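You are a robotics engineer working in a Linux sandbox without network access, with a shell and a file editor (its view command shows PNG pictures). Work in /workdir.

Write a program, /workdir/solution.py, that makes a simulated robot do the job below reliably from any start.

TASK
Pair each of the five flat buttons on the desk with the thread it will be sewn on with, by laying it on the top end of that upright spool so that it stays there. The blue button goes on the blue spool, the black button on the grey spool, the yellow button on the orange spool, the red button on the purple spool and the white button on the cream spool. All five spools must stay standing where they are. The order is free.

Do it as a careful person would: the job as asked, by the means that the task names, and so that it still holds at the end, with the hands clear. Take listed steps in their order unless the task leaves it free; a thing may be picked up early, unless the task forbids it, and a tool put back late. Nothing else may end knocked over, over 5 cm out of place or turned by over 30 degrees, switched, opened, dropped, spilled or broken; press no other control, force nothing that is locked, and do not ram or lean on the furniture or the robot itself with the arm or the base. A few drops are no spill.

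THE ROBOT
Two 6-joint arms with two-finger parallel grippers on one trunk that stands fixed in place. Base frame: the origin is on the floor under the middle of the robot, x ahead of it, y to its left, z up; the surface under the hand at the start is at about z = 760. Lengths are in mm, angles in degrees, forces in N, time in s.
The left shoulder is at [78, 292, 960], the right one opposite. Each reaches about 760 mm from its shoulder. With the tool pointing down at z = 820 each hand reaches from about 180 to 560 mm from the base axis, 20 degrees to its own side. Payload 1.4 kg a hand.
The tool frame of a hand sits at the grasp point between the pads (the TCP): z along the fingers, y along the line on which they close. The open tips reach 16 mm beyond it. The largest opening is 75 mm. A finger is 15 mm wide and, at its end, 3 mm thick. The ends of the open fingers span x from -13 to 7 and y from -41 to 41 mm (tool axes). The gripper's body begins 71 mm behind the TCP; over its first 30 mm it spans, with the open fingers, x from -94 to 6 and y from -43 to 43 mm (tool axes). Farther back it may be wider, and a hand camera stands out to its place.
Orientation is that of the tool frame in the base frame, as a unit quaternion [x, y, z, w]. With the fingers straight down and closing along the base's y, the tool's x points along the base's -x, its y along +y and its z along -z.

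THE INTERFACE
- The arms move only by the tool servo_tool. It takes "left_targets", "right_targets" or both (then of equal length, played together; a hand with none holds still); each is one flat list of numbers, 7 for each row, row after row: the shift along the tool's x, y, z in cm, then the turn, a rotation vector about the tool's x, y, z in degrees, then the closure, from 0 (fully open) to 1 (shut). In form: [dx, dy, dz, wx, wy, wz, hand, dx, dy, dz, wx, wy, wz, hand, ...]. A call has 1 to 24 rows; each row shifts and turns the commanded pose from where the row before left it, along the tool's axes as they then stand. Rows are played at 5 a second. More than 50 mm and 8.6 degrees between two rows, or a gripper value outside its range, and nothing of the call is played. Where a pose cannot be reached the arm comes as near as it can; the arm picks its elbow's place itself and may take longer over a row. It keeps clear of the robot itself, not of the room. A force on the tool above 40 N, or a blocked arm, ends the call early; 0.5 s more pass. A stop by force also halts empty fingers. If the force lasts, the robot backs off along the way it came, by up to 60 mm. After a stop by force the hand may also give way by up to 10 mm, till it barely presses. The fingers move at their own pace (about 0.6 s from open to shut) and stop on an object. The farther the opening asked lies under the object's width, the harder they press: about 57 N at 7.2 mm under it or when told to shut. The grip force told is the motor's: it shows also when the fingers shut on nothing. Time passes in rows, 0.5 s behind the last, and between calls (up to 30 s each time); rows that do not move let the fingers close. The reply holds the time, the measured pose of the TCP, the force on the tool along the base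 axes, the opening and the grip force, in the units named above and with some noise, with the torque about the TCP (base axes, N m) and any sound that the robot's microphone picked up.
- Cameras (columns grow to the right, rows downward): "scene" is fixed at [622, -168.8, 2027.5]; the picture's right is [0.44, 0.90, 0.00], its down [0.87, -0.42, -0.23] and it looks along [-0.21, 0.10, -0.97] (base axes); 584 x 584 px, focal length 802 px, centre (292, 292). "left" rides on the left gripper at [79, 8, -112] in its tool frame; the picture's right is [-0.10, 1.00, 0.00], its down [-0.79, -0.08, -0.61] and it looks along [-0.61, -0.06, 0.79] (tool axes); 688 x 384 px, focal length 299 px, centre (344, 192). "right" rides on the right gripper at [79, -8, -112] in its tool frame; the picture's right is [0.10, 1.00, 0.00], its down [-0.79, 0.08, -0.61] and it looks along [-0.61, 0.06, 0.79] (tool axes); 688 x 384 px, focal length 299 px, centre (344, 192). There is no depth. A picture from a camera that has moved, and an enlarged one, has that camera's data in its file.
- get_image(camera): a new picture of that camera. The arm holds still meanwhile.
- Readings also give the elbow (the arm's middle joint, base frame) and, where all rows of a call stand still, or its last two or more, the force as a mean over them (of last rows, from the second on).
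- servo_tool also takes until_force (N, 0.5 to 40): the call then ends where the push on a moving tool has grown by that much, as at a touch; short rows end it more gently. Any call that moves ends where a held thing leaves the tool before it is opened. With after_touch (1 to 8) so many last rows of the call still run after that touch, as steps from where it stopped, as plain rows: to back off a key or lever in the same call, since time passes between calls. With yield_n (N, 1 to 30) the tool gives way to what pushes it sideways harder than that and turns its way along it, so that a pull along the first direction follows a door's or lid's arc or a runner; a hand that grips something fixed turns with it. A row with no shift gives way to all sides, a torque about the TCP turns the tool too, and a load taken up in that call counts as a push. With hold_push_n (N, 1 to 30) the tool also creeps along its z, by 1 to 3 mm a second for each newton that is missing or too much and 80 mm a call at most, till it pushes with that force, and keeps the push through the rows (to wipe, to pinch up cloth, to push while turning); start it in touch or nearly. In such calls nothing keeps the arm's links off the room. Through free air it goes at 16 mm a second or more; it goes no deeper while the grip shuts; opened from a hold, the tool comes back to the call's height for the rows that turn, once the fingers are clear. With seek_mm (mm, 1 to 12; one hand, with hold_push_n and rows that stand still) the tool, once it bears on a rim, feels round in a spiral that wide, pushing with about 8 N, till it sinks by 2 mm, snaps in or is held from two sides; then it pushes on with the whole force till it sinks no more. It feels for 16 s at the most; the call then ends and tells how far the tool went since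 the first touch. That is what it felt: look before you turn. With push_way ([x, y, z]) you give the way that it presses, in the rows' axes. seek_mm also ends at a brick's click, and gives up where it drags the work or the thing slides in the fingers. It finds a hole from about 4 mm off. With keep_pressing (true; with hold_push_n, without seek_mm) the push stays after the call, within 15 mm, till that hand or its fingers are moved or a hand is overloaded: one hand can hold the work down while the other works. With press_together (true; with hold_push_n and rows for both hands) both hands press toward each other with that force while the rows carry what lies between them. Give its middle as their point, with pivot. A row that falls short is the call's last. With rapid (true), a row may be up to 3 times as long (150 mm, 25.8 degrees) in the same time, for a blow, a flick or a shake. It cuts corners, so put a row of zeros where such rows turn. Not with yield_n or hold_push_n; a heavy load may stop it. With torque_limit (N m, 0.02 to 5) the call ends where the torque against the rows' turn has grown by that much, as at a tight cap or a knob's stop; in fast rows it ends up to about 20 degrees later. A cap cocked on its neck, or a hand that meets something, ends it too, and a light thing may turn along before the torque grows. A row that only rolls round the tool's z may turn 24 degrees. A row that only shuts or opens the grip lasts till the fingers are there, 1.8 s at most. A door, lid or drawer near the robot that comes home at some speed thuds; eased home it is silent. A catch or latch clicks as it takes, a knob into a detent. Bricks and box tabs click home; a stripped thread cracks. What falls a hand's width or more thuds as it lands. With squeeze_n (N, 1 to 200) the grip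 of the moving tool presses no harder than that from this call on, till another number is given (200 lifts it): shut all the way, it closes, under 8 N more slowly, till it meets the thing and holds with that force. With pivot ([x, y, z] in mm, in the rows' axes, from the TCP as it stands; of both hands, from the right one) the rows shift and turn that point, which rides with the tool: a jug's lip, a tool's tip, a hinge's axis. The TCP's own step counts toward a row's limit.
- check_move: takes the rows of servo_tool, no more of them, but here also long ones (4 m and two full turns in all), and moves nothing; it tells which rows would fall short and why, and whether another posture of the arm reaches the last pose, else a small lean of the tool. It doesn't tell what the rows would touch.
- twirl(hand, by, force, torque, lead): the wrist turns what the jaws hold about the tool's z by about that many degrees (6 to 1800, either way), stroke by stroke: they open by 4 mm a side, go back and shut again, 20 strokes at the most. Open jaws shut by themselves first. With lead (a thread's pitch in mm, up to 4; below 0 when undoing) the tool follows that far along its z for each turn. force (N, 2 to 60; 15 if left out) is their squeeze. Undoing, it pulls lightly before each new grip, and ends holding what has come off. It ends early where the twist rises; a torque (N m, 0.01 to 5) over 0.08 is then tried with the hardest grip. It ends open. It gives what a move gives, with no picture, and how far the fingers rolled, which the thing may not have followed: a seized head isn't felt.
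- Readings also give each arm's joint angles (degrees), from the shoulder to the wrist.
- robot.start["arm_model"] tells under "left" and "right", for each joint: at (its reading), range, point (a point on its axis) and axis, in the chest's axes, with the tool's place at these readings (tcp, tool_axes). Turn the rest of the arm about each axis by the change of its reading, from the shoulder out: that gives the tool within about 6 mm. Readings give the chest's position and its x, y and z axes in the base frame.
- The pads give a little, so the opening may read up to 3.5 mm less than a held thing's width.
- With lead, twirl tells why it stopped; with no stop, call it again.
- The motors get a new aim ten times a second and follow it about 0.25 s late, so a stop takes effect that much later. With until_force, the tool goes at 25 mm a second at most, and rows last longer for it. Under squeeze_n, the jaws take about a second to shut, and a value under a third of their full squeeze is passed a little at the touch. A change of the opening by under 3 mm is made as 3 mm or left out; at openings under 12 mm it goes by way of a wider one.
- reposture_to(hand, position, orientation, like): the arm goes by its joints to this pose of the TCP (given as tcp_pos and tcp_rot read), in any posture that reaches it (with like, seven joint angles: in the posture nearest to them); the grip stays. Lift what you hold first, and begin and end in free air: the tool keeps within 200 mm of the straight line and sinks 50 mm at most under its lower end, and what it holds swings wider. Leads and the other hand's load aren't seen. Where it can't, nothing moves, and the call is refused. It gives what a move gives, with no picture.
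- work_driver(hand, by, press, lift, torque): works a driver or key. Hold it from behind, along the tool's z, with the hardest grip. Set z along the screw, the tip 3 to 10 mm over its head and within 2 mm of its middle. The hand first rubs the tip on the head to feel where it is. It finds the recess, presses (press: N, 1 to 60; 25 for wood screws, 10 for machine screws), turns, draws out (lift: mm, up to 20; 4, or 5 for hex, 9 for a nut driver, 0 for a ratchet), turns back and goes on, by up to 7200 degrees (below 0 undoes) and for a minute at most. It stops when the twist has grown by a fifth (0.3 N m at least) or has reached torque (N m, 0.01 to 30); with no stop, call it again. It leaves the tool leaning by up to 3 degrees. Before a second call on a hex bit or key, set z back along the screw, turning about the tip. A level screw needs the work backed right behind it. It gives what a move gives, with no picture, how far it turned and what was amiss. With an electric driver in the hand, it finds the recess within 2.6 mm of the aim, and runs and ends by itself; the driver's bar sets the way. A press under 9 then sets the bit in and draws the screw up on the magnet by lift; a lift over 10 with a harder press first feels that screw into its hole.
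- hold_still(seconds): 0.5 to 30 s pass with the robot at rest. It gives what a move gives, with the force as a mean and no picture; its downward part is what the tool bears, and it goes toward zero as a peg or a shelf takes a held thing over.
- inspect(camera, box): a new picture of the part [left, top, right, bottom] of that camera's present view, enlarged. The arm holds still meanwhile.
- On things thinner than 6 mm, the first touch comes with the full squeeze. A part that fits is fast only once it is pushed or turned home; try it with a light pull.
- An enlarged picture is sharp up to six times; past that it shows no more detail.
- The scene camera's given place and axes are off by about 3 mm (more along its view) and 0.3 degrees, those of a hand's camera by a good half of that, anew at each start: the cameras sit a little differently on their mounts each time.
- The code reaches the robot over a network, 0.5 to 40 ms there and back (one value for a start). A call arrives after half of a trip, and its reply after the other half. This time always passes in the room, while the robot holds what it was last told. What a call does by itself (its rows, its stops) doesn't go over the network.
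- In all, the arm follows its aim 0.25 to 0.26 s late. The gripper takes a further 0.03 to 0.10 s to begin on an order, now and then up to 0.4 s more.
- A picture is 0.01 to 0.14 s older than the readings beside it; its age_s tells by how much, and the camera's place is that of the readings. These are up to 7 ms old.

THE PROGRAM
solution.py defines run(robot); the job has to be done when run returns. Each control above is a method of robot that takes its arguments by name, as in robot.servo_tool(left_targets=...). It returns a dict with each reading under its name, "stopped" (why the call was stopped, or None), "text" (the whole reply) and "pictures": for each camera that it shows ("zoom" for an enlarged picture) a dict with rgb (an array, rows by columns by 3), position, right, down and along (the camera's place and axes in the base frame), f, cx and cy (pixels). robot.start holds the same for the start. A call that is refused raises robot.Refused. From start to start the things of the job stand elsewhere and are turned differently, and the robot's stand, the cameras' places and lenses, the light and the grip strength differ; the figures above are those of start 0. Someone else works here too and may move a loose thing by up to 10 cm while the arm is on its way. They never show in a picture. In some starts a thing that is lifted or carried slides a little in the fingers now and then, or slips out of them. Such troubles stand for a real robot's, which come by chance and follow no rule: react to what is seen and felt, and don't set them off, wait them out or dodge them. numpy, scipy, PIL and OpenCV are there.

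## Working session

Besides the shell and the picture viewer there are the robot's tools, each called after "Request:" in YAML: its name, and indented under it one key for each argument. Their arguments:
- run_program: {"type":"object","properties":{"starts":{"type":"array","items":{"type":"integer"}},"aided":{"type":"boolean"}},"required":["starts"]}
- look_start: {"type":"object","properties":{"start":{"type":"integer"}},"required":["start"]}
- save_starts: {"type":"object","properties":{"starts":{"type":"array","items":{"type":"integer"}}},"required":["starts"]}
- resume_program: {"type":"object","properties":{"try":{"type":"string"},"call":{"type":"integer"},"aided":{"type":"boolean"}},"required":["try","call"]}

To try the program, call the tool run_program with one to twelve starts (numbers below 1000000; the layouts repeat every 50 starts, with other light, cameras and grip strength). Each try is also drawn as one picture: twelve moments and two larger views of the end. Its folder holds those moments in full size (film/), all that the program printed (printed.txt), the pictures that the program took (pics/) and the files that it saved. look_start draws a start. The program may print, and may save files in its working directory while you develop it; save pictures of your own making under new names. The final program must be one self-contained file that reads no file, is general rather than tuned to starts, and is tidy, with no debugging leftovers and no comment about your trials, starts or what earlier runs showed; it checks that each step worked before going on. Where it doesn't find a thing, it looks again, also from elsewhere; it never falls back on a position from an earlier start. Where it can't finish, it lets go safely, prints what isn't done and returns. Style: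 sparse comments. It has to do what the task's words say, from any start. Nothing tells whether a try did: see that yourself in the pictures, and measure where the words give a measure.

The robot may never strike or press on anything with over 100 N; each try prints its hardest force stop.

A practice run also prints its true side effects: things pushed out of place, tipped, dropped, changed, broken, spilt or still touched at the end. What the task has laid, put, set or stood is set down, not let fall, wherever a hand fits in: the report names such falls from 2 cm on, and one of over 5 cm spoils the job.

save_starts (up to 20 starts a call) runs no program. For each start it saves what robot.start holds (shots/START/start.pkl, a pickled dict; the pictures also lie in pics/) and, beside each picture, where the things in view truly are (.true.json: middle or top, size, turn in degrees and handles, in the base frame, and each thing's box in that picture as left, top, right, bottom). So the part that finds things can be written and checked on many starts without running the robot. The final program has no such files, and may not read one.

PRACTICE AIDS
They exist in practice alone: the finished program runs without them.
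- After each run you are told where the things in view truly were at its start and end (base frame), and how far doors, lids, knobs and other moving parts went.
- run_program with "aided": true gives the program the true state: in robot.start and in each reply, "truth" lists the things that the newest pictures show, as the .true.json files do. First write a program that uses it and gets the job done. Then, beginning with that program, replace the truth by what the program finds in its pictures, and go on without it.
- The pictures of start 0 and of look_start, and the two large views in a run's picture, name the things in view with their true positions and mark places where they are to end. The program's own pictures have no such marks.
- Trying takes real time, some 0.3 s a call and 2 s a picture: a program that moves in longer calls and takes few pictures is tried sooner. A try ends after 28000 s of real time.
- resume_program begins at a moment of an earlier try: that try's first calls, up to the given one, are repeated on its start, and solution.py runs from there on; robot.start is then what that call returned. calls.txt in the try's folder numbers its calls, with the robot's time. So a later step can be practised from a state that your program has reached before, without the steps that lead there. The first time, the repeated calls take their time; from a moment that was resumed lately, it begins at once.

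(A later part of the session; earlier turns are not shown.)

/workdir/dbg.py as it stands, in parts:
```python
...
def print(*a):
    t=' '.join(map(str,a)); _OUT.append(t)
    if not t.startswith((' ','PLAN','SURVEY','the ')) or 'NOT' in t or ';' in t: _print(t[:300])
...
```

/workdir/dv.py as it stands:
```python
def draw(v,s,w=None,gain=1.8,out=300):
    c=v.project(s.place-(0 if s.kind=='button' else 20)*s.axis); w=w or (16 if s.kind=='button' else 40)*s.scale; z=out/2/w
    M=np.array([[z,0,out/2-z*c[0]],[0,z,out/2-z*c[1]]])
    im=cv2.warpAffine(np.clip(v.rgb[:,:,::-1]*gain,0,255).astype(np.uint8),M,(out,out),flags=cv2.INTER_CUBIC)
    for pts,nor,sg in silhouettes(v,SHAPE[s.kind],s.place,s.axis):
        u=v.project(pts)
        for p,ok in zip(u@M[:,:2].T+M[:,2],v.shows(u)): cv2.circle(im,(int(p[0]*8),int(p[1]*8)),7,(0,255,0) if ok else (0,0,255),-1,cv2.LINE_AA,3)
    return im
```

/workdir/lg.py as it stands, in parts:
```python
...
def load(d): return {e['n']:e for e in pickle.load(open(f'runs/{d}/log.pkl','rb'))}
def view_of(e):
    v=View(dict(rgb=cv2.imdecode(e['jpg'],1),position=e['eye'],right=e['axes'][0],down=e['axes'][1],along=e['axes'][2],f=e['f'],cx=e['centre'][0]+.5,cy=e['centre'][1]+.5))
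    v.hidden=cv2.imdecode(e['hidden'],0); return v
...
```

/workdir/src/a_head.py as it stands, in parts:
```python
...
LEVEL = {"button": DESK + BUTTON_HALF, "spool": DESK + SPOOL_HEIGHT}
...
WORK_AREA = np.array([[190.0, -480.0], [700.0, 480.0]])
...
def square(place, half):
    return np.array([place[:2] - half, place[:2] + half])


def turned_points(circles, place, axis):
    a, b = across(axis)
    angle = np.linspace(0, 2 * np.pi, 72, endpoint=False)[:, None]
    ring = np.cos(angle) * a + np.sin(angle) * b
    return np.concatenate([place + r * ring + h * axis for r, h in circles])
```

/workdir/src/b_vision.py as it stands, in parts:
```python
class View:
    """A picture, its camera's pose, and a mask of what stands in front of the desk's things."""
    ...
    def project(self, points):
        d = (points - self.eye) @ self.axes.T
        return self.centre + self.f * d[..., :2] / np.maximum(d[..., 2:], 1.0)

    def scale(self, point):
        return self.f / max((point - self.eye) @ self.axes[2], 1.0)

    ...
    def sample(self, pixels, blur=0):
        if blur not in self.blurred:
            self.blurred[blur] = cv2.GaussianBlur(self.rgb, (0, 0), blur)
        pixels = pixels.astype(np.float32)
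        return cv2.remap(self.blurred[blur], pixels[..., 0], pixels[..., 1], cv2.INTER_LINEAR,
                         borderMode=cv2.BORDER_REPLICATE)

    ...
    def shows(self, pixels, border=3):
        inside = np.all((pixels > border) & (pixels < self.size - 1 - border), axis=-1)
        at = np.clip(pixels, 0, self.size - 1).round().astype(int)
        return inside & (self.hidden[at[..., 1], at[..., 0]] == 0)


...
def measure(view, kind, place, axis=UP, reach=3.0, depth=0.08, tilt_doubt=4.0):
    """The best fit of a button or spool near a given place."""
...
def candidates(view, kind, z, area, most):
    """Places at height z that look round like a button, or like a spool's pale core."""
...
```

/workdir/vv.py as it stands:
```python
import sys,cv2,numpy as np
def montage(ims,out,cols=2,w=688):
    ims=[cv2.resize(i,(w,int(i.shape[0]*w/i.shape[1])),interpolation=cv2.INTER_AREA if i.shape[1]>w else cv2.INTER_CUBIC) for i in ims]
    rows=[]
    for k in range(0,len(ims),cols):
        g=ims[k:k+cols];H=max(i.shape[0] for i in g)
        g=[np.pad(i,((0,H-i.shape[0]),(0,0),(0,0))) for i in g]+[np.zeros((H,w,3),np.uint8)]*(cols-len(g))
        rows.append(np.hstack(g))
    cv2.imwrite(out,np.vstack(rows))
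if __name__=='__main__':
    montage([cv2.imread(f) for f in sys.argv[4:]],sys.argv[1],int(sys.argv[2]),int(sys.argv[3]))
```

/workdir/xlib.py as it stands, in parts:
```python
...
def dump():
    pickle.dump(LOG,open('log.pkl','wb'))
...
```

Request:
run_program:
  starts: [0,1,4,16]
  aided: true

```text
start 0: the program ran to its end; ended at 1103 s after 981 calls; force stops 1, the hardest at 40 N; side effects: button tipped; cream spool was pushed out of place; picture: runs/010_start0/film.png
truly, at the start (base frame, mm): button middle [438.0, -331.0, 762.0], turned -103.0 degrees; thread spool middle [536.0, -268.0, 789.0], turned -69.0 degrees; button middle [446.0, -191.0, 762.0], turned -121.0 degrees; thread spool middle [539.0, -191.0, 789.0], turned -43.0 degrees; button middle [402.0, -128.0, 762.0], turned -85.0 degrees; thread spool middle [508.0, -37.0, 789.0], turned -31.0 degrees; button middle [450.0, 100.0, 762.0], turned -90.0 degrees; thread spool middle [552.0, 100.0, 789.0], turned -23.0 degrees; button middle [361.0, 167.0, 762.0], turned -175.0 degrees; thread spool middle [472.0, 226.0, 789.0], turned -86.0 degrees; sewing thread middle [685.0, -318.0, 760.0]
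truly, at the end (base frame, mm): button middle [534.0, -268.0, 820.0], turned -98.0 degrees; thread spool middle [536.0, -268.0, 789.0], turned -69.0 degrees; button middle [538.0, -192.0, 820.0], turned -122.0 degrees; thread spool middle [539.0, -191.0, 789.0], turned -43.0 degrees; button middle [505.0, -38.0, 820.0], turned -83.0 degrees; thread spool middle [508.0, -37.0, 789.0], turned -31.0 degrees; button middle [550.0, 101.0, 820.0], turned -85.0 degrees; thread spool middle [552.0, 100.0, 789.0], turned -23.0 degrees; button middle [630.0, 242.0, 762.0], turned 89.0 degrees; thread spool middle [517.0, 248.0, 773.0], turned -83.0 degrees
the button has slid in the fingers; coming in again
red button: the red button has moved
the cream spool is not where it was; coming in again
the cream spool cannot be found; coming in again
the cream spool cannot be found; coming in again
the cream spool cannot be found; coming in again
white button: the cream spool cannot be found
!!!! servo_tool t: 400.6
left_tcp_pos: [529.8, 250.8, 775.5]
left_tcp_rot: [-0.034, 0.993, -0.022, 0.11]
left_force: [2.2, 0.2, 0.7]
left_mean force: [1.98, 0.92, 13.32]
left_ft_torque: [0.0, -0.07, -0.01]
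left_opening: 33.9
left_finger_force: 0.0
left_joint angles: [4.8, 52.7, 0.0, 74.6, 39.8, 89.0
the left arm was stopped: stopped in row 1 (left hand): the force on the tool passed its limit at 40 N (the readings are from after the stop); the commanded pose is now the measured one
red button: the red button is not where it was
white button: the cream spool cannot be found
white button: the white button cannot be found
red button: the purple spool cannot be found
white button: the white button cannot be found
red button: the red button cannot be found
white button: the cream spool cannot be found
the yellow button is NOT on the orange spool
the red button is NOT on the purple spool
the white button is NOT on the cream spool
end real 1651 t 1097.1

start 1: the program ran to its end; ended at 1485 s after 1190 calls; force stops 0; side effects: button tipped; orange spool was pushed out of place; purple spool was pushed out of place; cream spool was pushed out of place; picture: runs/010_start1/film.png
truly, at the start (base frame, mm): button middle [517.0, -255.0, 762.0], turned 149.0 degrees; thread spool middle [557.0, -251.0, 789.0], turned -154.0 degrees; button middle [368.0, -188.0, 762.0], turned -144.0 degrees; thread spool middle [540.0, -162.0, 789.0], turned 139.0 degrees; button middle [463.0, -99.0, 762.0], turned -77.0 degrees; thread spool middle [584.0, -59.0, 789.0], turned -128.0 degrees; button middle [355.0, 83.0, 762.0], turned 163.0 degrees; thread spool middle [535.0, 97.0, 789.0], turned 34.0 degrees; button middle [429.0, 266.0, 762.0], turned 146.0 degrees; thread spool middle [553.0, 192.0, 789.0], turned 88.0 degrees
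truly, at the end (base frame, mm): button middle [556.0, -254.0, 820.0], turned 150.0 degrees; thread spool middle [557.0, -251.0, 789.0], turned -155.0 degrees; button middle [539.0, -162.0, 820.0], turned -146.0 degrees; thread spool middle [540.0, -162.0, 789.0], turned 139.0 degrees; button middle [544.0, 135.0, 762.0], turned 65.0 degrees; thread spool middle [514.0, 174.0, 773.0], turned -75.0 degrees; button middle [495.0, 197.0, 762.0], turned -98.0 degrees; thread spool middle [494.0, 121.0, 773.0], turned -152.0 degrees; button middle [672.0, 296.0, 762.0], turned 162.0 degrees; thread spool middle [588.0, 224.0, 773.0], turned 131.0 degrees
!!!! servo_tool t: 115.1
left_tcp_pos: [228.1, 503.5, 977.4]
left_tcp_rot: [-0.423, 0.906, 0.002, -0.001]
left_force: [-1.7, -1.0, -0.4]
left_ft_torque: [0.01, 0.01, -0.03]
left_opening: 75.0
left_finger_force: 0.0
left_joint angles: [-50.3, 7.8, 0.0, 96.8, 75.3, 90.2, -0.2]
left_elbow: [95.9, 342.9
yellow button: the right arm was stopped: stopped in row 5 (right hand): the held thing left the tool; the commanded pose is now the measured one
the button has slid in the fingers; coming in again
the button has slid in the fingers; coming in again
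the cream spool is not where it was; coming in again
the button has slid in the fingers; coming in again
yellow button: the yellow button is not where it was
blue button: the fingers hold no button
yellow button: the left arm cannot reach [592. -51. 888.]
the orange spool is not where it was; coming in again
the orange spool cannot be found; coming in again
the orange spool cannot be found; coming in again
the orange spool cannot be found; coming in again
yellow button: the orange spool cannot be found
red button: the purple spool cannot be found
red button: the purple spool cannot be found
red button: the purple spool cannot be found
white button: the white button cannot be found
yellow button: the orange spool cannot be found
red button: the purple spool cannot be found
white button: the white button cannot be found
yellow button: the orange spool cannot be found
red button: the purple spool cannot be found
white button: the white button cannot be found
the blue button is NOT on the blue spool
the black button is NOT on the grey spool
the yellow button is NOT on the orange spool
the red button is NOT on the purple spool
the white button is NOT on the cream spool
end real 2096 t 1480.9

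start 4: the program ran to its end; ended at 843 s after 801 calls; force stops 0; side effects: none; picture: runs/010_start4/film.png
truly, at the start (base frame, mm): button middle [444.0, -210.0, 762.0], turned 53.0 degrees; thread spool middle [479.0, -231.0, 789.0], turned 152.0 degrees; button middle [410.0, -140.0, 762.0], turned -18.0 degrees; thread spool middle [468.0, -107.0, 789.0], turned -29.0 degrees; button middle [415.0, -67.0, 762.0], turned -154.0 degrees; thread spool middle [499.0, -37.0, 789.0], turned -173.0 degrees; button middle [402.0, 118.0, 762.0], turned -76.0 degrees; thread spool middle [475.0, 148.0, 789.0], turned -128.0 degrees; button middle [433.0, 271.0, 762.0], turned 98.0 degrees; thread spool middle [466.0, 226.0, 789.0], turned -22.0 degrees; wrist strap middle [626.0, -430.0, 762.0]
truly, at the end (base frame, mm): button middle [479.0, -230.0, 820.0], turned 86.0 degrees; thread spool middle [479.0, -231.0, 789.0], turned 152.0 degrees; button middle [467.0, -107.0, 820.0], turned -25.0 degrees; thread spool middle [468.0, -107.0, 789.0], turned -29.0 degrees; button middle [500.0, -38.0, 820.0], turned -172.0 degrees; thread spool middle [499.0, -37.0, 789.0], turned -173.0 degrees; button middle [475.0, 147.0, 820.0], turned -55.0 degrees; thread spool middle [475.0, 148.0, 789.0], turned -128.0 degrees; button middle [463.0, 226.0, 820.0], turned 118.0 degrees; thread spool middle [466.0, 226.0, 789.0], turned -22.0 degrees
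the blue spool is not where it was; coming in again
red button: the red button is not where it was
red button: the red button is not where it was
red button: the red button is not where it was
white button: no hand can get at the white button and reach its spool
black button: the black button is not where it was
white button: no hand can get at the white button and reach its spool
white button: no hand can get at the white button and reach its spool
the blue button is NOT on the blue spool
the black button is NOT on the grey spool
the yellow button is NOT on the orange spool
the white button is NOT on the cream spool
end real 1355 t 836.6

start 16: the program ran to its end; ended at 966 s after 924 calls; force stops 0; side effects: cream spool was pushed out of place; picture: runs/010_start16/film.png
truly, at the start (base frame, mm): button middle [471.0, -196.0, 762.0], turned -125.0 degrees; thread spool middle [550.0, -217.0, 789.0], turned -1.0 degrees; button middle [397.0, -89.0, 762.0], turned -148.0 degrees; thread spool middle [530.0, -87.0, 789.0], turned -123.0 degrees; button middle [450.0, -50.0, 762.0], turned -90.0 degrees; thread spool middle [584.0, 50.0, 789.0], turned -132.0 degrees; button middle [455.0, 165.0, 762.0], turned 40.0 degrees; thread spool middle [517.0, 176.0, 789.0], turned 71.0 degrees; button middle [494.0, 254.0, 762.0], turned 67.0 degrees; thread spool middle [520.0, 284.0, 789.0], turned 99.0 degrees
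truly, at the end (base frame, mm): button middle [549.0, -217.0, 820.0], turned -95.0 degrees; thread spool middle [550.0, -217.0, 789.0], turned -1.0 degrees; button middle [529.0, -86.0, 820.0], turned -177.0 degrees; thread spool middle [530.0, -87.0, 789.0], turned -123.0 degrees; button middle [586.0, 50.0, 820.0], turned -90.0 degrees; thread spool middle [584.0, 50.0, 789.0], turned -132.0 degrees; button middle [515.0, 178.0, 820.0], turned 24.0 degrees; thread spool middle [517.0, 176.0, 789.0], turned 71.0 degrees; button middle [522.0, 283.0, 762.0], turned 27.0 degrees; thread spool middle [466.0, 276.0, 773.0], turned 126.0 degrees
blue button: the blue button is not where it was
yellow button: the yellow button is not where it was
yellow button: the yellow button is not where it was
yellow button: the orange spool cannot be found
yellow button: the yellow button is not where it was
the grey spool has moved; coming in again
yellow button: no hand can get at the yellow button and reach its spool
the left hand cannot bring the button level over the cream spool; coming in again
the left hand cannot bring the button level over the cream spool; coming in again
the left hand cannot bring the button level over the cream spool; coming in again
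the left hand cannot bring the button level over the cream spool; coming in again
white button: the left hand cannot bring the button level over the cream spool
yellow button: no hand can get at the yellow button and reach its spool
white button: the cream spool cannot be found
the blue button is NOT on the blue spool
the black button is NOT on the grey spool
the yellow button is NOT on the orange spool
the white button is NOT on the cream spool
end real 1469 t 960.5
```

```bash
cd /workdir && grep -n "PLAN\|SURVEY\|^[a-z!]" runs/010_start0/log.txt | grep -v "^[0-9]*:left\|^[0-9]*:right" | cut -c1-170 | head -50
```

```text
13:SURVEY lost {('button', 'black')} paired [] real 23
14:PLAN blue right 12 -3 real 23
23:PLAN blue right 12 -3 real 27
103:SURVEY lost {('button', 'blue')} paired [] real 93
104:PLAN black right 12 9 real 93
110:PLAN black right 12 9 real 97
172:the button has slid in the fingers; coming in again
217:SURVEY lost set() paired ['blue', 'black'] real 185
218:PLAN yellow right 18 15 real 185
223:PLAN yellow right 18 15 real 189
295:SURVEY lost {('button', 'yellow')} paired ['blue', 'black'] real 257
296:PLAN red left 24 -17 real 258
305:PLAN red left 24 -17 real 265
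329:red button: the red button has moved
340:SURVEY lost {('spool', 'orange'), ('button', 'blue')} paired ['black'] real 303
341:PLAN white left 12 -15 real 303
351:PLAN white left 12 -15 real 310
421:SURVEY lost {('button', 'white'), ('button', 'yellow'), ('button', 'blue')} paired ['black'] real 372
435:SURVEY lost {('button', 'yellow')} paired ['blue', 'black'] real 396
450:SURVEY lost {('button', 'yellow'), ('button', 'blue')} paired ['black'] real 423
451:PLAN red left 24 -19 real 423
459:PLAN red left 24 -19 real 431
545:SURVEY lost {('spool', 'purple'), ('button', 'yellow'), ('button', 'blue')} paired ['black'] real 504
546:PLAN white left 12 -69 real 505
550:PLAN white left 6 -69 real 511
589:the cream spool is not where it was; coming in again
608:the cream spool cannot be found; coming in again
624:the cream spool cannot be found; coming in again
638:the cream spool cannot be found; coming in again
657:white button: the cream spool cannot be found
675:!!!! servo_tool t: 400.6
693:the left arm was stopped: stopped in row 1 (left hand): the force on the tool passed its limit at 40 N (the readings are from after the stop); the commanded pose is n
702:SURVEY lost {('button', 'white'), ('spool', 'blue'), ('spool', 'purple'), ('button', 'yellow'), ('spool', 'cream')} paired ['black'] real 702
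714:SURVEY lost {('button', 'white'), ('spool', 'purple'), ('button', 'yellow'), ('spool', 'cream'), ('button', 'blue')} paired ['black'] real 724
728:SURVEY lost {('button', 'red'), ('spool', 'blue'), ('spool', 'purple'), ('button', 'yellow'), ('spool', 'cream')} paired ['black'] real 750
756:PLAN red left 24 -77 real 771
767:PLAN red left 24 -77 real 776
789:red button: the red button is not where it was
797:SURVEY lost {('button', 'red'), ('button', 'white'), ('spool', 'grey'), ('spool', 'purple'), ('button', 'yellow'), ('spool', 'cream'), ('button', 'blue')} paired [] r
810:SURVEY lost {('button', 'red'), ('spool', 'blue'), ('spool', 'purple'), ('spool', 'cream')} paired ['black', 'yellow'] real 835
871:white button: the cream spool cannot be found
879:SURVEY lost {('button', 'white'), ('spool', 'orange'), ('spool', 'purple'), ('spool', 'cream')} paired ['blue', 'black'] real 926
893:SURVEY lost {('button', 'red'), ('button', 'white'), ('spool', 'purple'), ('button', 'yellow'), ('spool', 'cream')} paired ['blue', 'black'] real 950
913:SURVEY lost {('button', 'white'), ('spool', 'orange'), ('spool', 'purple'), ('spool', 'cream')} paired ['blue', 'black'] real 976
994:white button: the white button cannot be found
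1002:SURVEY lost {('button', 'white'), ('spool', 'grey'), ('spool', 'purple'), ('button', 'yellow'), ('spool', 'cream')} paired ['blue'] real 1082
1016:SURVEY lost {('button', 'white'), ('spool', 'purple'), ('spool', 'cream'), ('button', 'blue')} paired ['black', 'yellow'] real 1105
1030:SURVEY lost {('button', 'white'), ('spool', 'purple'), ('spool', 'cream')} paired ['blue', 'black', 'yellow'] real 1129
1101:red button: the purple spool cannot be found
1110:SURVEY lost {('button', 'white'), ('spool', 'purple'), ('button', 'yellow'), ('spool', 'cream')} paired ['blue', 'black'] real 1230
```

View /workdir/runs/010_start0/film.png

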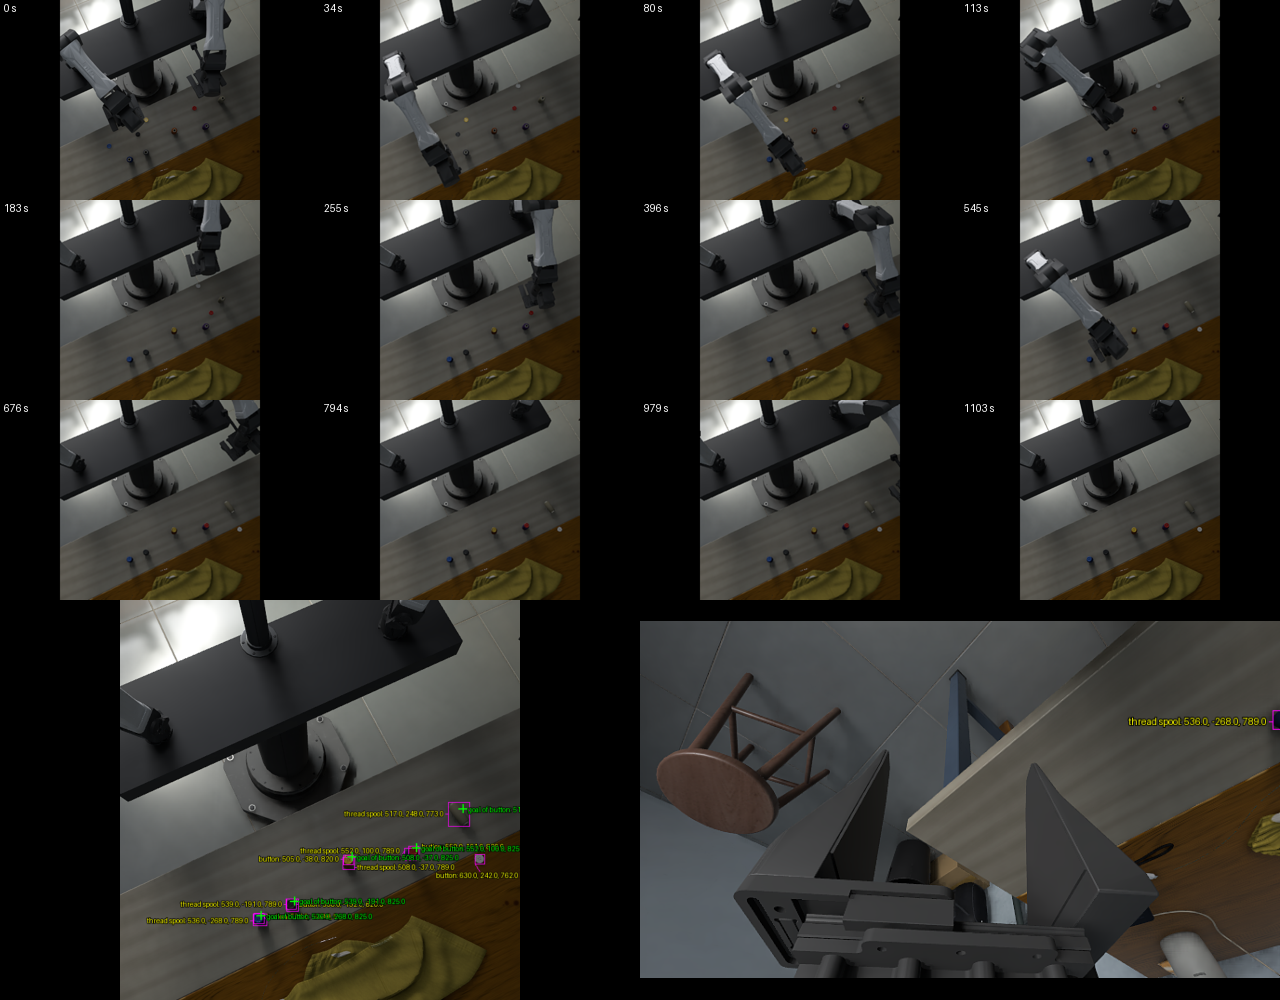

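```bash
cd /workdir && sed -n '3,13p;92,103p;283,340p;409,421p' runs/010_start0/log.txt | grep -v "dshift\|step to\|travel" | cut -c1-180
```

```text
    seen blue spool [ 538.6 -275.1  818. ] lean[0.2 0.4] sup[100 100 100  50] vis[100 100 100 100] m0.61 col[-42 -41 -76]
    seen orange spool [511.2 -43.9 818. ] lean[0.3 0.6] sup[100 100 100  68] vis[100 100 100 100] m0.58 col[-22  61  74]
    seen purple spool [555.7  92.9 818. ] lean[0.6 0.4] sup[100 100  98  65] vis[100 100 100 100] m0.56 col[-55  37 -84]
    seen grey spool [ 541.8 -198.   818. ] lean[0.3 0.3] sup[100 100  81  84] vis[100 100 100 100] m0.54 col[-60  -6 -11]
    seen cream spool [476.2 218.7 818. ] lean[0.2 0.2] sup[ 72 100  95  93] vis[100 100 100 100] m0.48 col[-16   1  10]
    seen ----- spool [ 456.7 -197.1  818. ] lean[ 1.8 -1.7] sup[60  0 63 90] vis[100 100 100 100] m0.31 col[-71  -8 -13]
    seen yellow button [ 404.4 -134.8  761.9] lean[ 0.  -0.2] sup[100] vis[100] m0.74 col[54 11 45]
    seen white button [364.6 160.2 761.9] lean[1.2 1.9] sup[100] vis[100] m0.72 col[47 -3 -6]
    seen blue button [ 440.5 -338.2  761.9] lean[0.6 0.2] sup[100] vis[100] m0.62 col[ 15 -51 -65]
    seen red button [453.9  92.8 761.9] lean[0.3 0.8] sup[100] vis[100] m0.62 col[ 14 129  -2]
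SURVEY lost {('button', 'black')} paired [] real 23
    seen orange spool [511.2 -43.8 818. ] lean[0.4 0.5] sup[100 100 100  62] vis[100 100 100 100] m0.58 col[-21  61  76]
    seen purple spool [555.7  92.9 818. ] lean[0.6 0.4] sup[100 100 100  68] vis[100 100 100 100] m0.55 col[-55  35 -82]
    seen grey spool [ 541.8 -198.   818. ] lean[0.3 0.4] sup[100 100  76  90] vis[100 100 100 100] m0.54 col[-61  -6 -11]
    seen cream spool [476.2 218.7 818. ] lean[0.2 0.2] sup[ 75 100  95  96] vis[100 100 100 100] m0.48 col[-15   1  10]
    seen blue spool [ 538.2 -274.9  818. ] lean[0.6 0.7] sup[52 45 95 59] vis[100 100 100 100] m0.40 col[-22 -61 -72]
    seen ----- spool [ 667.3 -176.3  818. ] lean[0.6 0.6] sup[52 54 56 37] vis[100 100 100 100] m0.20 col[-16   5  22]
    seen yellow button [ 404.4 -134.8  761.9] lean[ 0.2 -0.2] sup[100] vis[100] m0.73 col[54 11 45]
    seen white button [364.6 160.3 761.9] lean[0.9 1. ] sup[98] vis[100] m0.72 col[46 -3 -6]
    seen red button [453.9  92.8 761.9] lean[0.2 0.7] sup[98] vis[100] m0.61 col[ 15 128  -3]
    seen black button [ 448.9 -198.   761.9] lean[ 0.1 -0.2] sup[100] vis[100] m0.59 col[-60  -7 -12]
SURVEY lost {('button', 'blue')} paired [] real 93
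   #61 ok  yellow button [506.8 -45.  823.1] lean[-0.1 -0.2] sup[100] vis[100] m0.71 col[ 58  16 151] mv[-0.7 -0.3]
   target in tool [13.4  0.6 55.1] tip z 99.4
    seen purple spool [555.7  93.  818. ] lean[0.6 0.4] sup[100 100 100  65] vis[100 100 100 100] m0.56 col[-55  35 -82]
    seen cream spool [476.2 218.7 818. ] lean[0.2 0.2] sup[ 75 100  93  96] vis[100 100 100 100] m0.48 col[-16   1  10]
    seen orange spool [507.8 -43.7 818. ] lean[1.3 2.9] sup[64 12 57 75] vis[100 100 100 100] m0.36 col[ 51  15 115]
    seen white button [364.6 160.2 761.9] lean[1.1 2. ] sup[98] vis[100] m0.72 col[46 -3 -6]
    seen red button [453.9  92.8 761.9] lean[0.2 0.9] sup[100] vis[100] m0.62 col[ 15 128  -2]
    seen blue button [ 536.1 -274.9  819.9] lean[0.3 0. ] sup[89] vis[100] m0.56 col[ 19 -65 -70]
    seen black button [ 539.4 -200.1  819.9] lean[ 0.1 -0.1] sup[85] vis[100] m0.45 col[-96  -6 -12]
SURVEY lost {('button', 'yellow')} paired ['blue', 'black'] real 257
PLAN red left 24 -17 real 258
   #62 ok  cream spool [473.2 225.6 805. ] lean[ 0.6 -4.1] sup[ 97 100  91  87] vis[100 100 100 100] m0.53 col[ 5  2 10] mv[0.2 0.4]
   #62 ok  purple spool [547.7  96.6 801.6] lean[ 0.3 -3.8] sup[100  87  97  93] vis[100 100 100 100] m0.64 col[-52  38 -71] mv[-0.1 -0.1]
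   #62 OUT orange spool [574.2  63.8 805.4] lean[ 0.5 -0.7] sup[68 29 57 68] vis[100 100  86 100] m0.18 col[-26  31  84] mv[0. 0.]
   #62 ok  white button [356.  169.6 755.7] lean[-0.  -1.1] sup[100] vis[100] m0.76 col[50 -3 -7] mv[-0.1 -0.1]
   #62 ok  red button [445.8  98.1 746.9] lean[ 1.1 -1.9] sup[100] vis[100] m0.66 col[ 19 121  -5] mv[ 0.1 -0.1]
   #63 LOOKFAIL ('spool', 'orange') spool [558.   66.8 828.4] lean[ 0.  -0.3] sup[20 12 28 18] vis[100 100  91 100] m0.14 col[-26  36  82]
PLAN red left 24 -17 real 265
    seen ----- spool [492.3 -21.8 833. ] lean[0.9 1. ] sup[54 66 60 53] vis[100 100 100 100] m0.38 col[25 16 80]
    seen ----- button [539.   98.6 777.6] lean[-0.8  1.3] sup[73] vis[76] m0.34 col[-46  36 -78]
   #64 ok  cream spool [478.1 221.  815.3] lean[ 0.3 -0.1] sup[ 93 100  84  87] vis[100 100  72 100] m0.47 col[4 2 9] mv[-0.1 -0.1]
   #64 OUT orange spool [507.2 -19.7 833.8] lean[ 0.6 -0.5] sup[55 58 64 69] vis[ 83 100  58  71] m0.19 col[ 0 29 44] mv[0. 0.]
   #64 ok  red button [456.5  94.4 759.4] lean[ 0.2 -0.7] sup[100] vis[100] m0.69 col[ 16 134  -5] mv[0.2 0.2]
   #65 ok  orange spool [512.7 -44.5 817.5] lean[-0.1 -0. ] sup[52 16 91 62] vis[100 100 100 100] m0.41 col[-58  59  59] mv[ 0.9 -0.4]
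   #66 ok  red button [452.9  93.  762. ] lean[ 0.1 -0.2] sup[95] vis[100] m0.65 col[ 21 133  -7] mv[-0.6  0.2]
   target in tool [31.6 -1.1 77.9] tip z 68.8
  HOME red h=68 None miss[0.9 0.7 0.8]
   #67 LOOKFAIL ('button', 'red') button [454.9  90.3 764.2] lean[ 0.4 -0.2] sup[12] vis[100] m0.10 col[-13   1   2]
   #68 ok  cream spool [477.  217.5 818.1] lean[-0.  0.] sup[ 93 100  88  81] vis[ 95 100  88  84] m0.47 col[6 1 9] mv[ 0.2 -0. ]
   #68 ok  orange spool [510.1 -47.6 821.8] lean[-0.9 -0.9] sup[53 58 82 82] vis[ 97 100  92  90] m0.45 col[58 12 76] mv[ 0.5 -0.6]
   #68 OUT red button [508.8 151.9 761.1] lean[0.2 0.8] sup[100] vis[100] m0.66 col[ 24 114 -10] mv[0. 0.]
   #69 ok  red button [507.5 153.7 760.6] lean[-0.8 -0.3] sup[100] vis[100] m0.65 col[ 31 121  -7] mv[52.2 60.5]
red button: the red button has moved
    seen purple spool [555.7  93.  818. ] lean[0.6 0.4] sup[100 100  98  65] vis[100 100 100 100] m0.56 col[-55  36 -83]
    seen cream spool [476.2 218.7 818. ] lean[0.2 0.2] sup[ 75 100  94  93] vis[100 100 100 100] m0.48 col[-16   1  10]
    seen blue spool [ 538.1 -275.   818. ] lean[0.6 0.8] sup[52 25 97 56] vis[100 100 100 100] m0.39 col[-26 -58 -72]
    seen white button [364.6 160.3 761.9] lean[0.8 1.1] sup[98] vis[100] m0.72 col[47 -3 -6]
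    seen yellow button [503.2 -38.6 761.9] lean[ 0.4 -0.5] sup[93] vis[100] m0.69 col[ 47  14 118]
    seen red button [507.8 153.5 761.9] lean[1.  0.5] sup[100] vis[100] m0.61 col[ 13 143   1]
    seen black button [ 539.4 -200.1  819.9] lean[ 0.1 -0.1] sup[82] vis[100] m0.45 col[-96  -6 -12]
SURVEY lost {('spool', 'orange'), ('button', 'blue')} paired ['black'] real 303
   #88 ok  white button [474.9 219.6 823.4] lean[-0.1 -0.9] sup[100] vis[100] m0.78 col[68 -4 -7] mv[ 0.2 -0. ]
   target in tool [ 7.7 -0.6 53.9] tip z 97.3
    seen purple spool [555.7  93.  818. ] lean[0.6 0.4] sup[100 100 100  62] vis[100 100 100 100] m0.56 col[-55  36 -83]
    seen blue spool [ 538.2 -274.9  818. ] lean[0.5 0.7] sup[52 45 94 62] vis[100 100 100 100] m0.40 col[-22 -59 -71]
    seen orange spool [507.8 -43.8 818. ] lean[1.3 3.1] sup[60 16 56 59] vis[100 100 100 100] m0.37 col[ 51  15 115]
    seen cream spool [475.2 219.9 818. ] lean[-2.2 -2.1] sup[64 12 67 68] vis[100 100  76 100] m0.35 col[73 -4 -6]
    seen red button [507.8 153.5 761.9] lean[0.8 0.5] sup[98] vis[100] m0.61 col[ 13 144   1]
    seen black button [ 539.4 -200.1  819.9] lean[ 0.1 -0.1] sup[89] vis[100] m0.46 col[-96  -6 -12]
SURVEY lost {('button', 'white'), ('button', 'yellow'), ('button', 'blue')} paired ['black'] real 372
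```

```bash
cd /workdir && ls runs/010_start0/pics | head -8; ls runs/010_start0/pics | sed 's/^[0-9]*_//' | sort | uniq -c; cat runs/010_start0/pics/003_*.json | head -40; du -sh runs/010*; df -h . | tail -1; sed -n '546,592p' runs/010_start0/log.txt | grep -v "step to\|travel" | cut -c1-180 | head -30
```

```text
000_left.json
000_left.png
000_right.json
000_right.png
000_scene.json
000_scene.png
004_zoom.json
004_zoom.png
    104 left.json
    104 left.png
     61 right.json
     61 right.png
      1 scene.json
      1 scene.png
    418 zoom.json
    418 zoom.png
324M	runs/010_start0
356M	runs/010_start1
264M	runs/010_start16
269M	runs/010_start4
/dev/vda        252G  3.1G   79G   4% /
PLAN white left 12 -69 real 505
   #114 ok  white button [473.6 209.8 821.7] lean[1.4 0.6] sup[93] vis[100] m0.76 col[59 -3 -7] mv[ 0.  -0.1]
   #114 dshift[-4.7 20.8 -1.4] dtw[1.6 0.2 2.8] shift[-3.9 10.9  4.3] sd[5.3 7.9 8.9 3.2 3.1 4.5]
PLAN white left 6 -69 real 511
   #115 ok  white button [467.9 235.  821.8] lean[ 1.8 -2.3] sup[95] vis[100] m0.70 col[36 -4 -6] mv[-0. -0.]
   #115 dshift[ 0.8  1.3 -2.4] dtw[ 0.7 -1.2 -0.7] shift[-3.1 12.2  2. ] sd[2.  1.9 3.  3.1 2.7 4. ]
   #116 ok  white button [470.1 236.4 821.3] lean[1.  0.3] sup[95] vis[100] m0.69 col[50 -4 -6] mv[ 0.1 -0.1]
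   #116 dshift[ 0.1 -0.1 -0.9] dtw[0.8 0.5 0.2] shift[-3.1 12.1  1.1] sd[2.2 2.3 1.8 2.  1.7 4. ]
   target in tool [ 8.7  3.  79.3] tip z 123.2
  HOME white h=68 None miss[-2.  -0.4 -2.8]
   #117 ok  white button [469.8 238.  818.9] lean[ 0.8 -0.3] sup[90] vis[100] m0.66 col[43 -3 -6] mv[0.  0.2]
   #117 dshift[-0.3 -1.3  0.5] dtw[ 0.4 -0.1 -0. ] shift[-3.4 10.7  1.6] sd[1.7 1.6 1.4 1.7 1.5 4. ]
   target in tool [ 9.3  0.4 52.8] tip z 96.9
  HOME white h=35 None miss[ 0.  -2.2  3.9]
   #118 ok  white button [469.3 237.7 819. ] lean[ 1.  -0.2] sup[98] vis[100] m0.63 col[ 4 -3 -6] mv[-0.1  0.1]
   #118 dshift[ 0.2 -0.8  0.5] dtw[ 0.4  0.1 -0.1] shift[-3.2 10.   2.1] sd[1.2 1.1 1.2 1.4 1.2 4. ]
   target in tool [ 4.9  1.3 25. ] tip z 68.8
  HOME white h=10 None miss[-0.9 -0.9  0.7]
   #119 ok  white button [469.4 237.1 819. ] lean[ 0.6 -0. ] sup[98] vis[100] m0.69 col[-70  -7  -6] mv[-0.1  0. ]
   #119 dshift[ 0.  -0.1  0.4] dtw[ 0.1 -0.  -0. ] shift[-3.2  9.8  2.5] sd[0.9 1.2 1.  1.2 1.1 4. ]
   target in tool [ 2.1 -0.3  9.8] tip z 53.3
  gap 0 -> 24.1 force 22.5 
   #120 HELD slid=False [ 1.6 -0.1  7.7] axis[ -6.   -0.5 -57. ] fit[1.4 0.  7.9] [-5.8 -1. ] open 24.1 sup0.98 m0.74
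   #121 HELD slid=False [1.3 0.3 7.7] axis[ -5.8  -0.8 -57. ] fit[ 1.2 -0.   8.1] [-5.5 -1. ] open 24.1 sup1.00 m0.75
   #122 dshift[0. 0. 0.] dtw[0. 0. 0.] shift[-3.2  9.8  2.5] sd[1.9 3.9 1.9 1.4 1.2 4.1]
   #123 HELD slid=False [1.4 0.2 7.8] axis[ -5.9  -0.8 -57. ] fit[1.4 0.  7.9] [-6. -1.] open 24.1 sup0.98 m0.74
   #124 OUT cream spool [474.3 219.9 841.2] lean[0.8 1.4] sup[ 0  0 98 84] vis[ 0  0 60 40] m0.20 col[-38   5  13] mv[0. 0.]
   #124 dshift[0. 0. 0.] dtw[0. 0. 0.] shift[-3.2  9.8  2.5] sd[2.1 4.4 2.  1.4 1.3 4.1]
   #124 LOOKFAIL ('spool', 'cream') spool [474.3 219.9 841.2] lean[0.8 1.4] sup[ 0  0 98 84] vis[ 0  0 60 40] m0.20 col[-38   5  13]
   #125 dshift[0. 0. 0.] dtw[0. 0. 0.] shift[-3.2  9.8  2.5] sd[2.1 4.4 2.  1.4 1.3 4.1]cat: 'runs/010_start0/pics/003_*.json': No such file or directory
```

```bash
cd /workdir && cat > ds.py <<'E'
from lg import *
import json,os
def pic(f):
    j=json.load(open(f[:-4]+'.json')); j['rgb']=cv2.imread(f)[:,:,::-1]; return j
def scene_tiles(d):
    out=[]
    for f in sorted(glob.glob(f'runs/{d}/pics/*_zoom.json'),key=lambda f:int(os.path.basename(f).split('_')[0])):
        if json.load(open(f))['position'][2]>1500: out.append(f[:-5]+'.png')
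    return out
def crop(v,p,w=22,out=96,gain=1.6):
    c=v.project(p); z=out/2/(w*v.scale(p)); M=np.array([[z,0,out/2-z*c[0]],[0,z,out/2-z*c[1]]])
    return cv2.warpAffine(np.clip(v.rgb[:,:,::-1]*gain,0,255).astype(np.uint8),M,(out,out),flags=cv2.INTER_LINEAR)
def sheet(ims,labels,out,cols=16):
    ims=[i.copy() for i in ims]
    for i,l in zip(ims,labels): cv2.putText(i,l,(1,10),0,0.35,(0,255,0))
    ims+=[np.zeros_like(ims[0])]*(-len(ims)%cols)
    cv2.imwrite(out,np.vstack([np.hstack(ims[i:i+cols]) for i in range(0,len(ims),cols)]))
E
cat > t14.py <<'E'
from ds import *
def ring(v,s,circles):
    px=v.project(turned_points(circles,s.place,s.axis)); ok=v.shows(px)
    return v.sample(px[None])[0][ok]+4
R=[]
def do(v,src,area):
    for g in candidates(v,'spool',LEVEL['spool'],area,8):
        s=measure(v,'spool',g,depth=.1)
        if s.visible[0]<.5 or s.scale<.75 or s.support[2]<.4 or s.support[0]<.3: continue
        a=ring(v,s,[(6.1,0)]);b=ring(v,s,[(9.3,-3.2)]);c=ring(v,s,[(2,0),(3.5,0)])
        if min(len(a),len(b),len(c))<10: continue
        m=lambda x,q=50:np.percentile(x.min(1),q)
        R.append(dict(src=src,s=s,f=np.array([np.log(m(a)/m(b,40)),np.log(m(a)/m(c,30)),np.ptp(np.log(np.median(a,0)))]),im=crop(v,s.place)))
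k=int(sys.argv[1])
for d in [('010_start0','010_start4'),('010_start1','010_start16')][k]:
    T=scene_tiles(d); n=len(T)
    for f in T[:50]+T[-8:]: do(View(pic(f)),'scene',WORK_AREA)
    L=load(d); W=[e for e in L.values() if not e['args']]
    for e in W[:40]: do(view_of(e),'hand',square(e['tcp'],260))
    del L,W
for f in sorted(glob.glob('runs/008_*/sv.pkl'))[k::2]:
    for p in pickle.load(open(f,'rb'))['pics'][1:]: do(View(p),'scene',WORK_AREA)
pickle.dump([dict(r,s=r['s'].__dict__) for r in R],open(f'f{k}.pkl','wb'))
E
time (python t14.py 0 & python t14.py 1; wait)
cat > t15.py <<'E'
from ds import *
R=pickle.load(open('f0.pkl','rb'))+pickle.load(open('f1.pkl','rb'))
for src in('scene','hand'):
    S=sorted([r for r in R if r['src']==src],key=lambda r:r['f'][0]); print(src,len(S),np.histogram([r['f'][0] for r in S],np.arange(-1,2.6,.1))[0])
    S=[r for r in S if 0.0<r['f'][0]<.9]; S=S[::max(1,len(S)//96+1)]
    sheet([r['im'] for r in S],['%.2f %.2f %.2f'%tuple(r['f']) for r in S],f'v/{src}.png')
montage([cv2.imread('v/scene.png'),cv2.imread('v/hand.png')],'v/a.png',1,1536)
E
python t15.py
```

```text
scene 644 [ 0  0  0  0  0  0  0  4 63 89 65 73 57 24 18 31  5  6 34  2  4  8 23 10  0  0  0  5 40 25 26 28  4  0  0]
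hand 573 [ 0  0  0  1  0  1  4  7 13 61 89 78 51 34 25 14 38 20 20 16 13  9  8  9  7 19  9 14  5  6  1  1  0  0  0]
real	3m8.503s
user	6m1.161s
sys	0m4.025s
```

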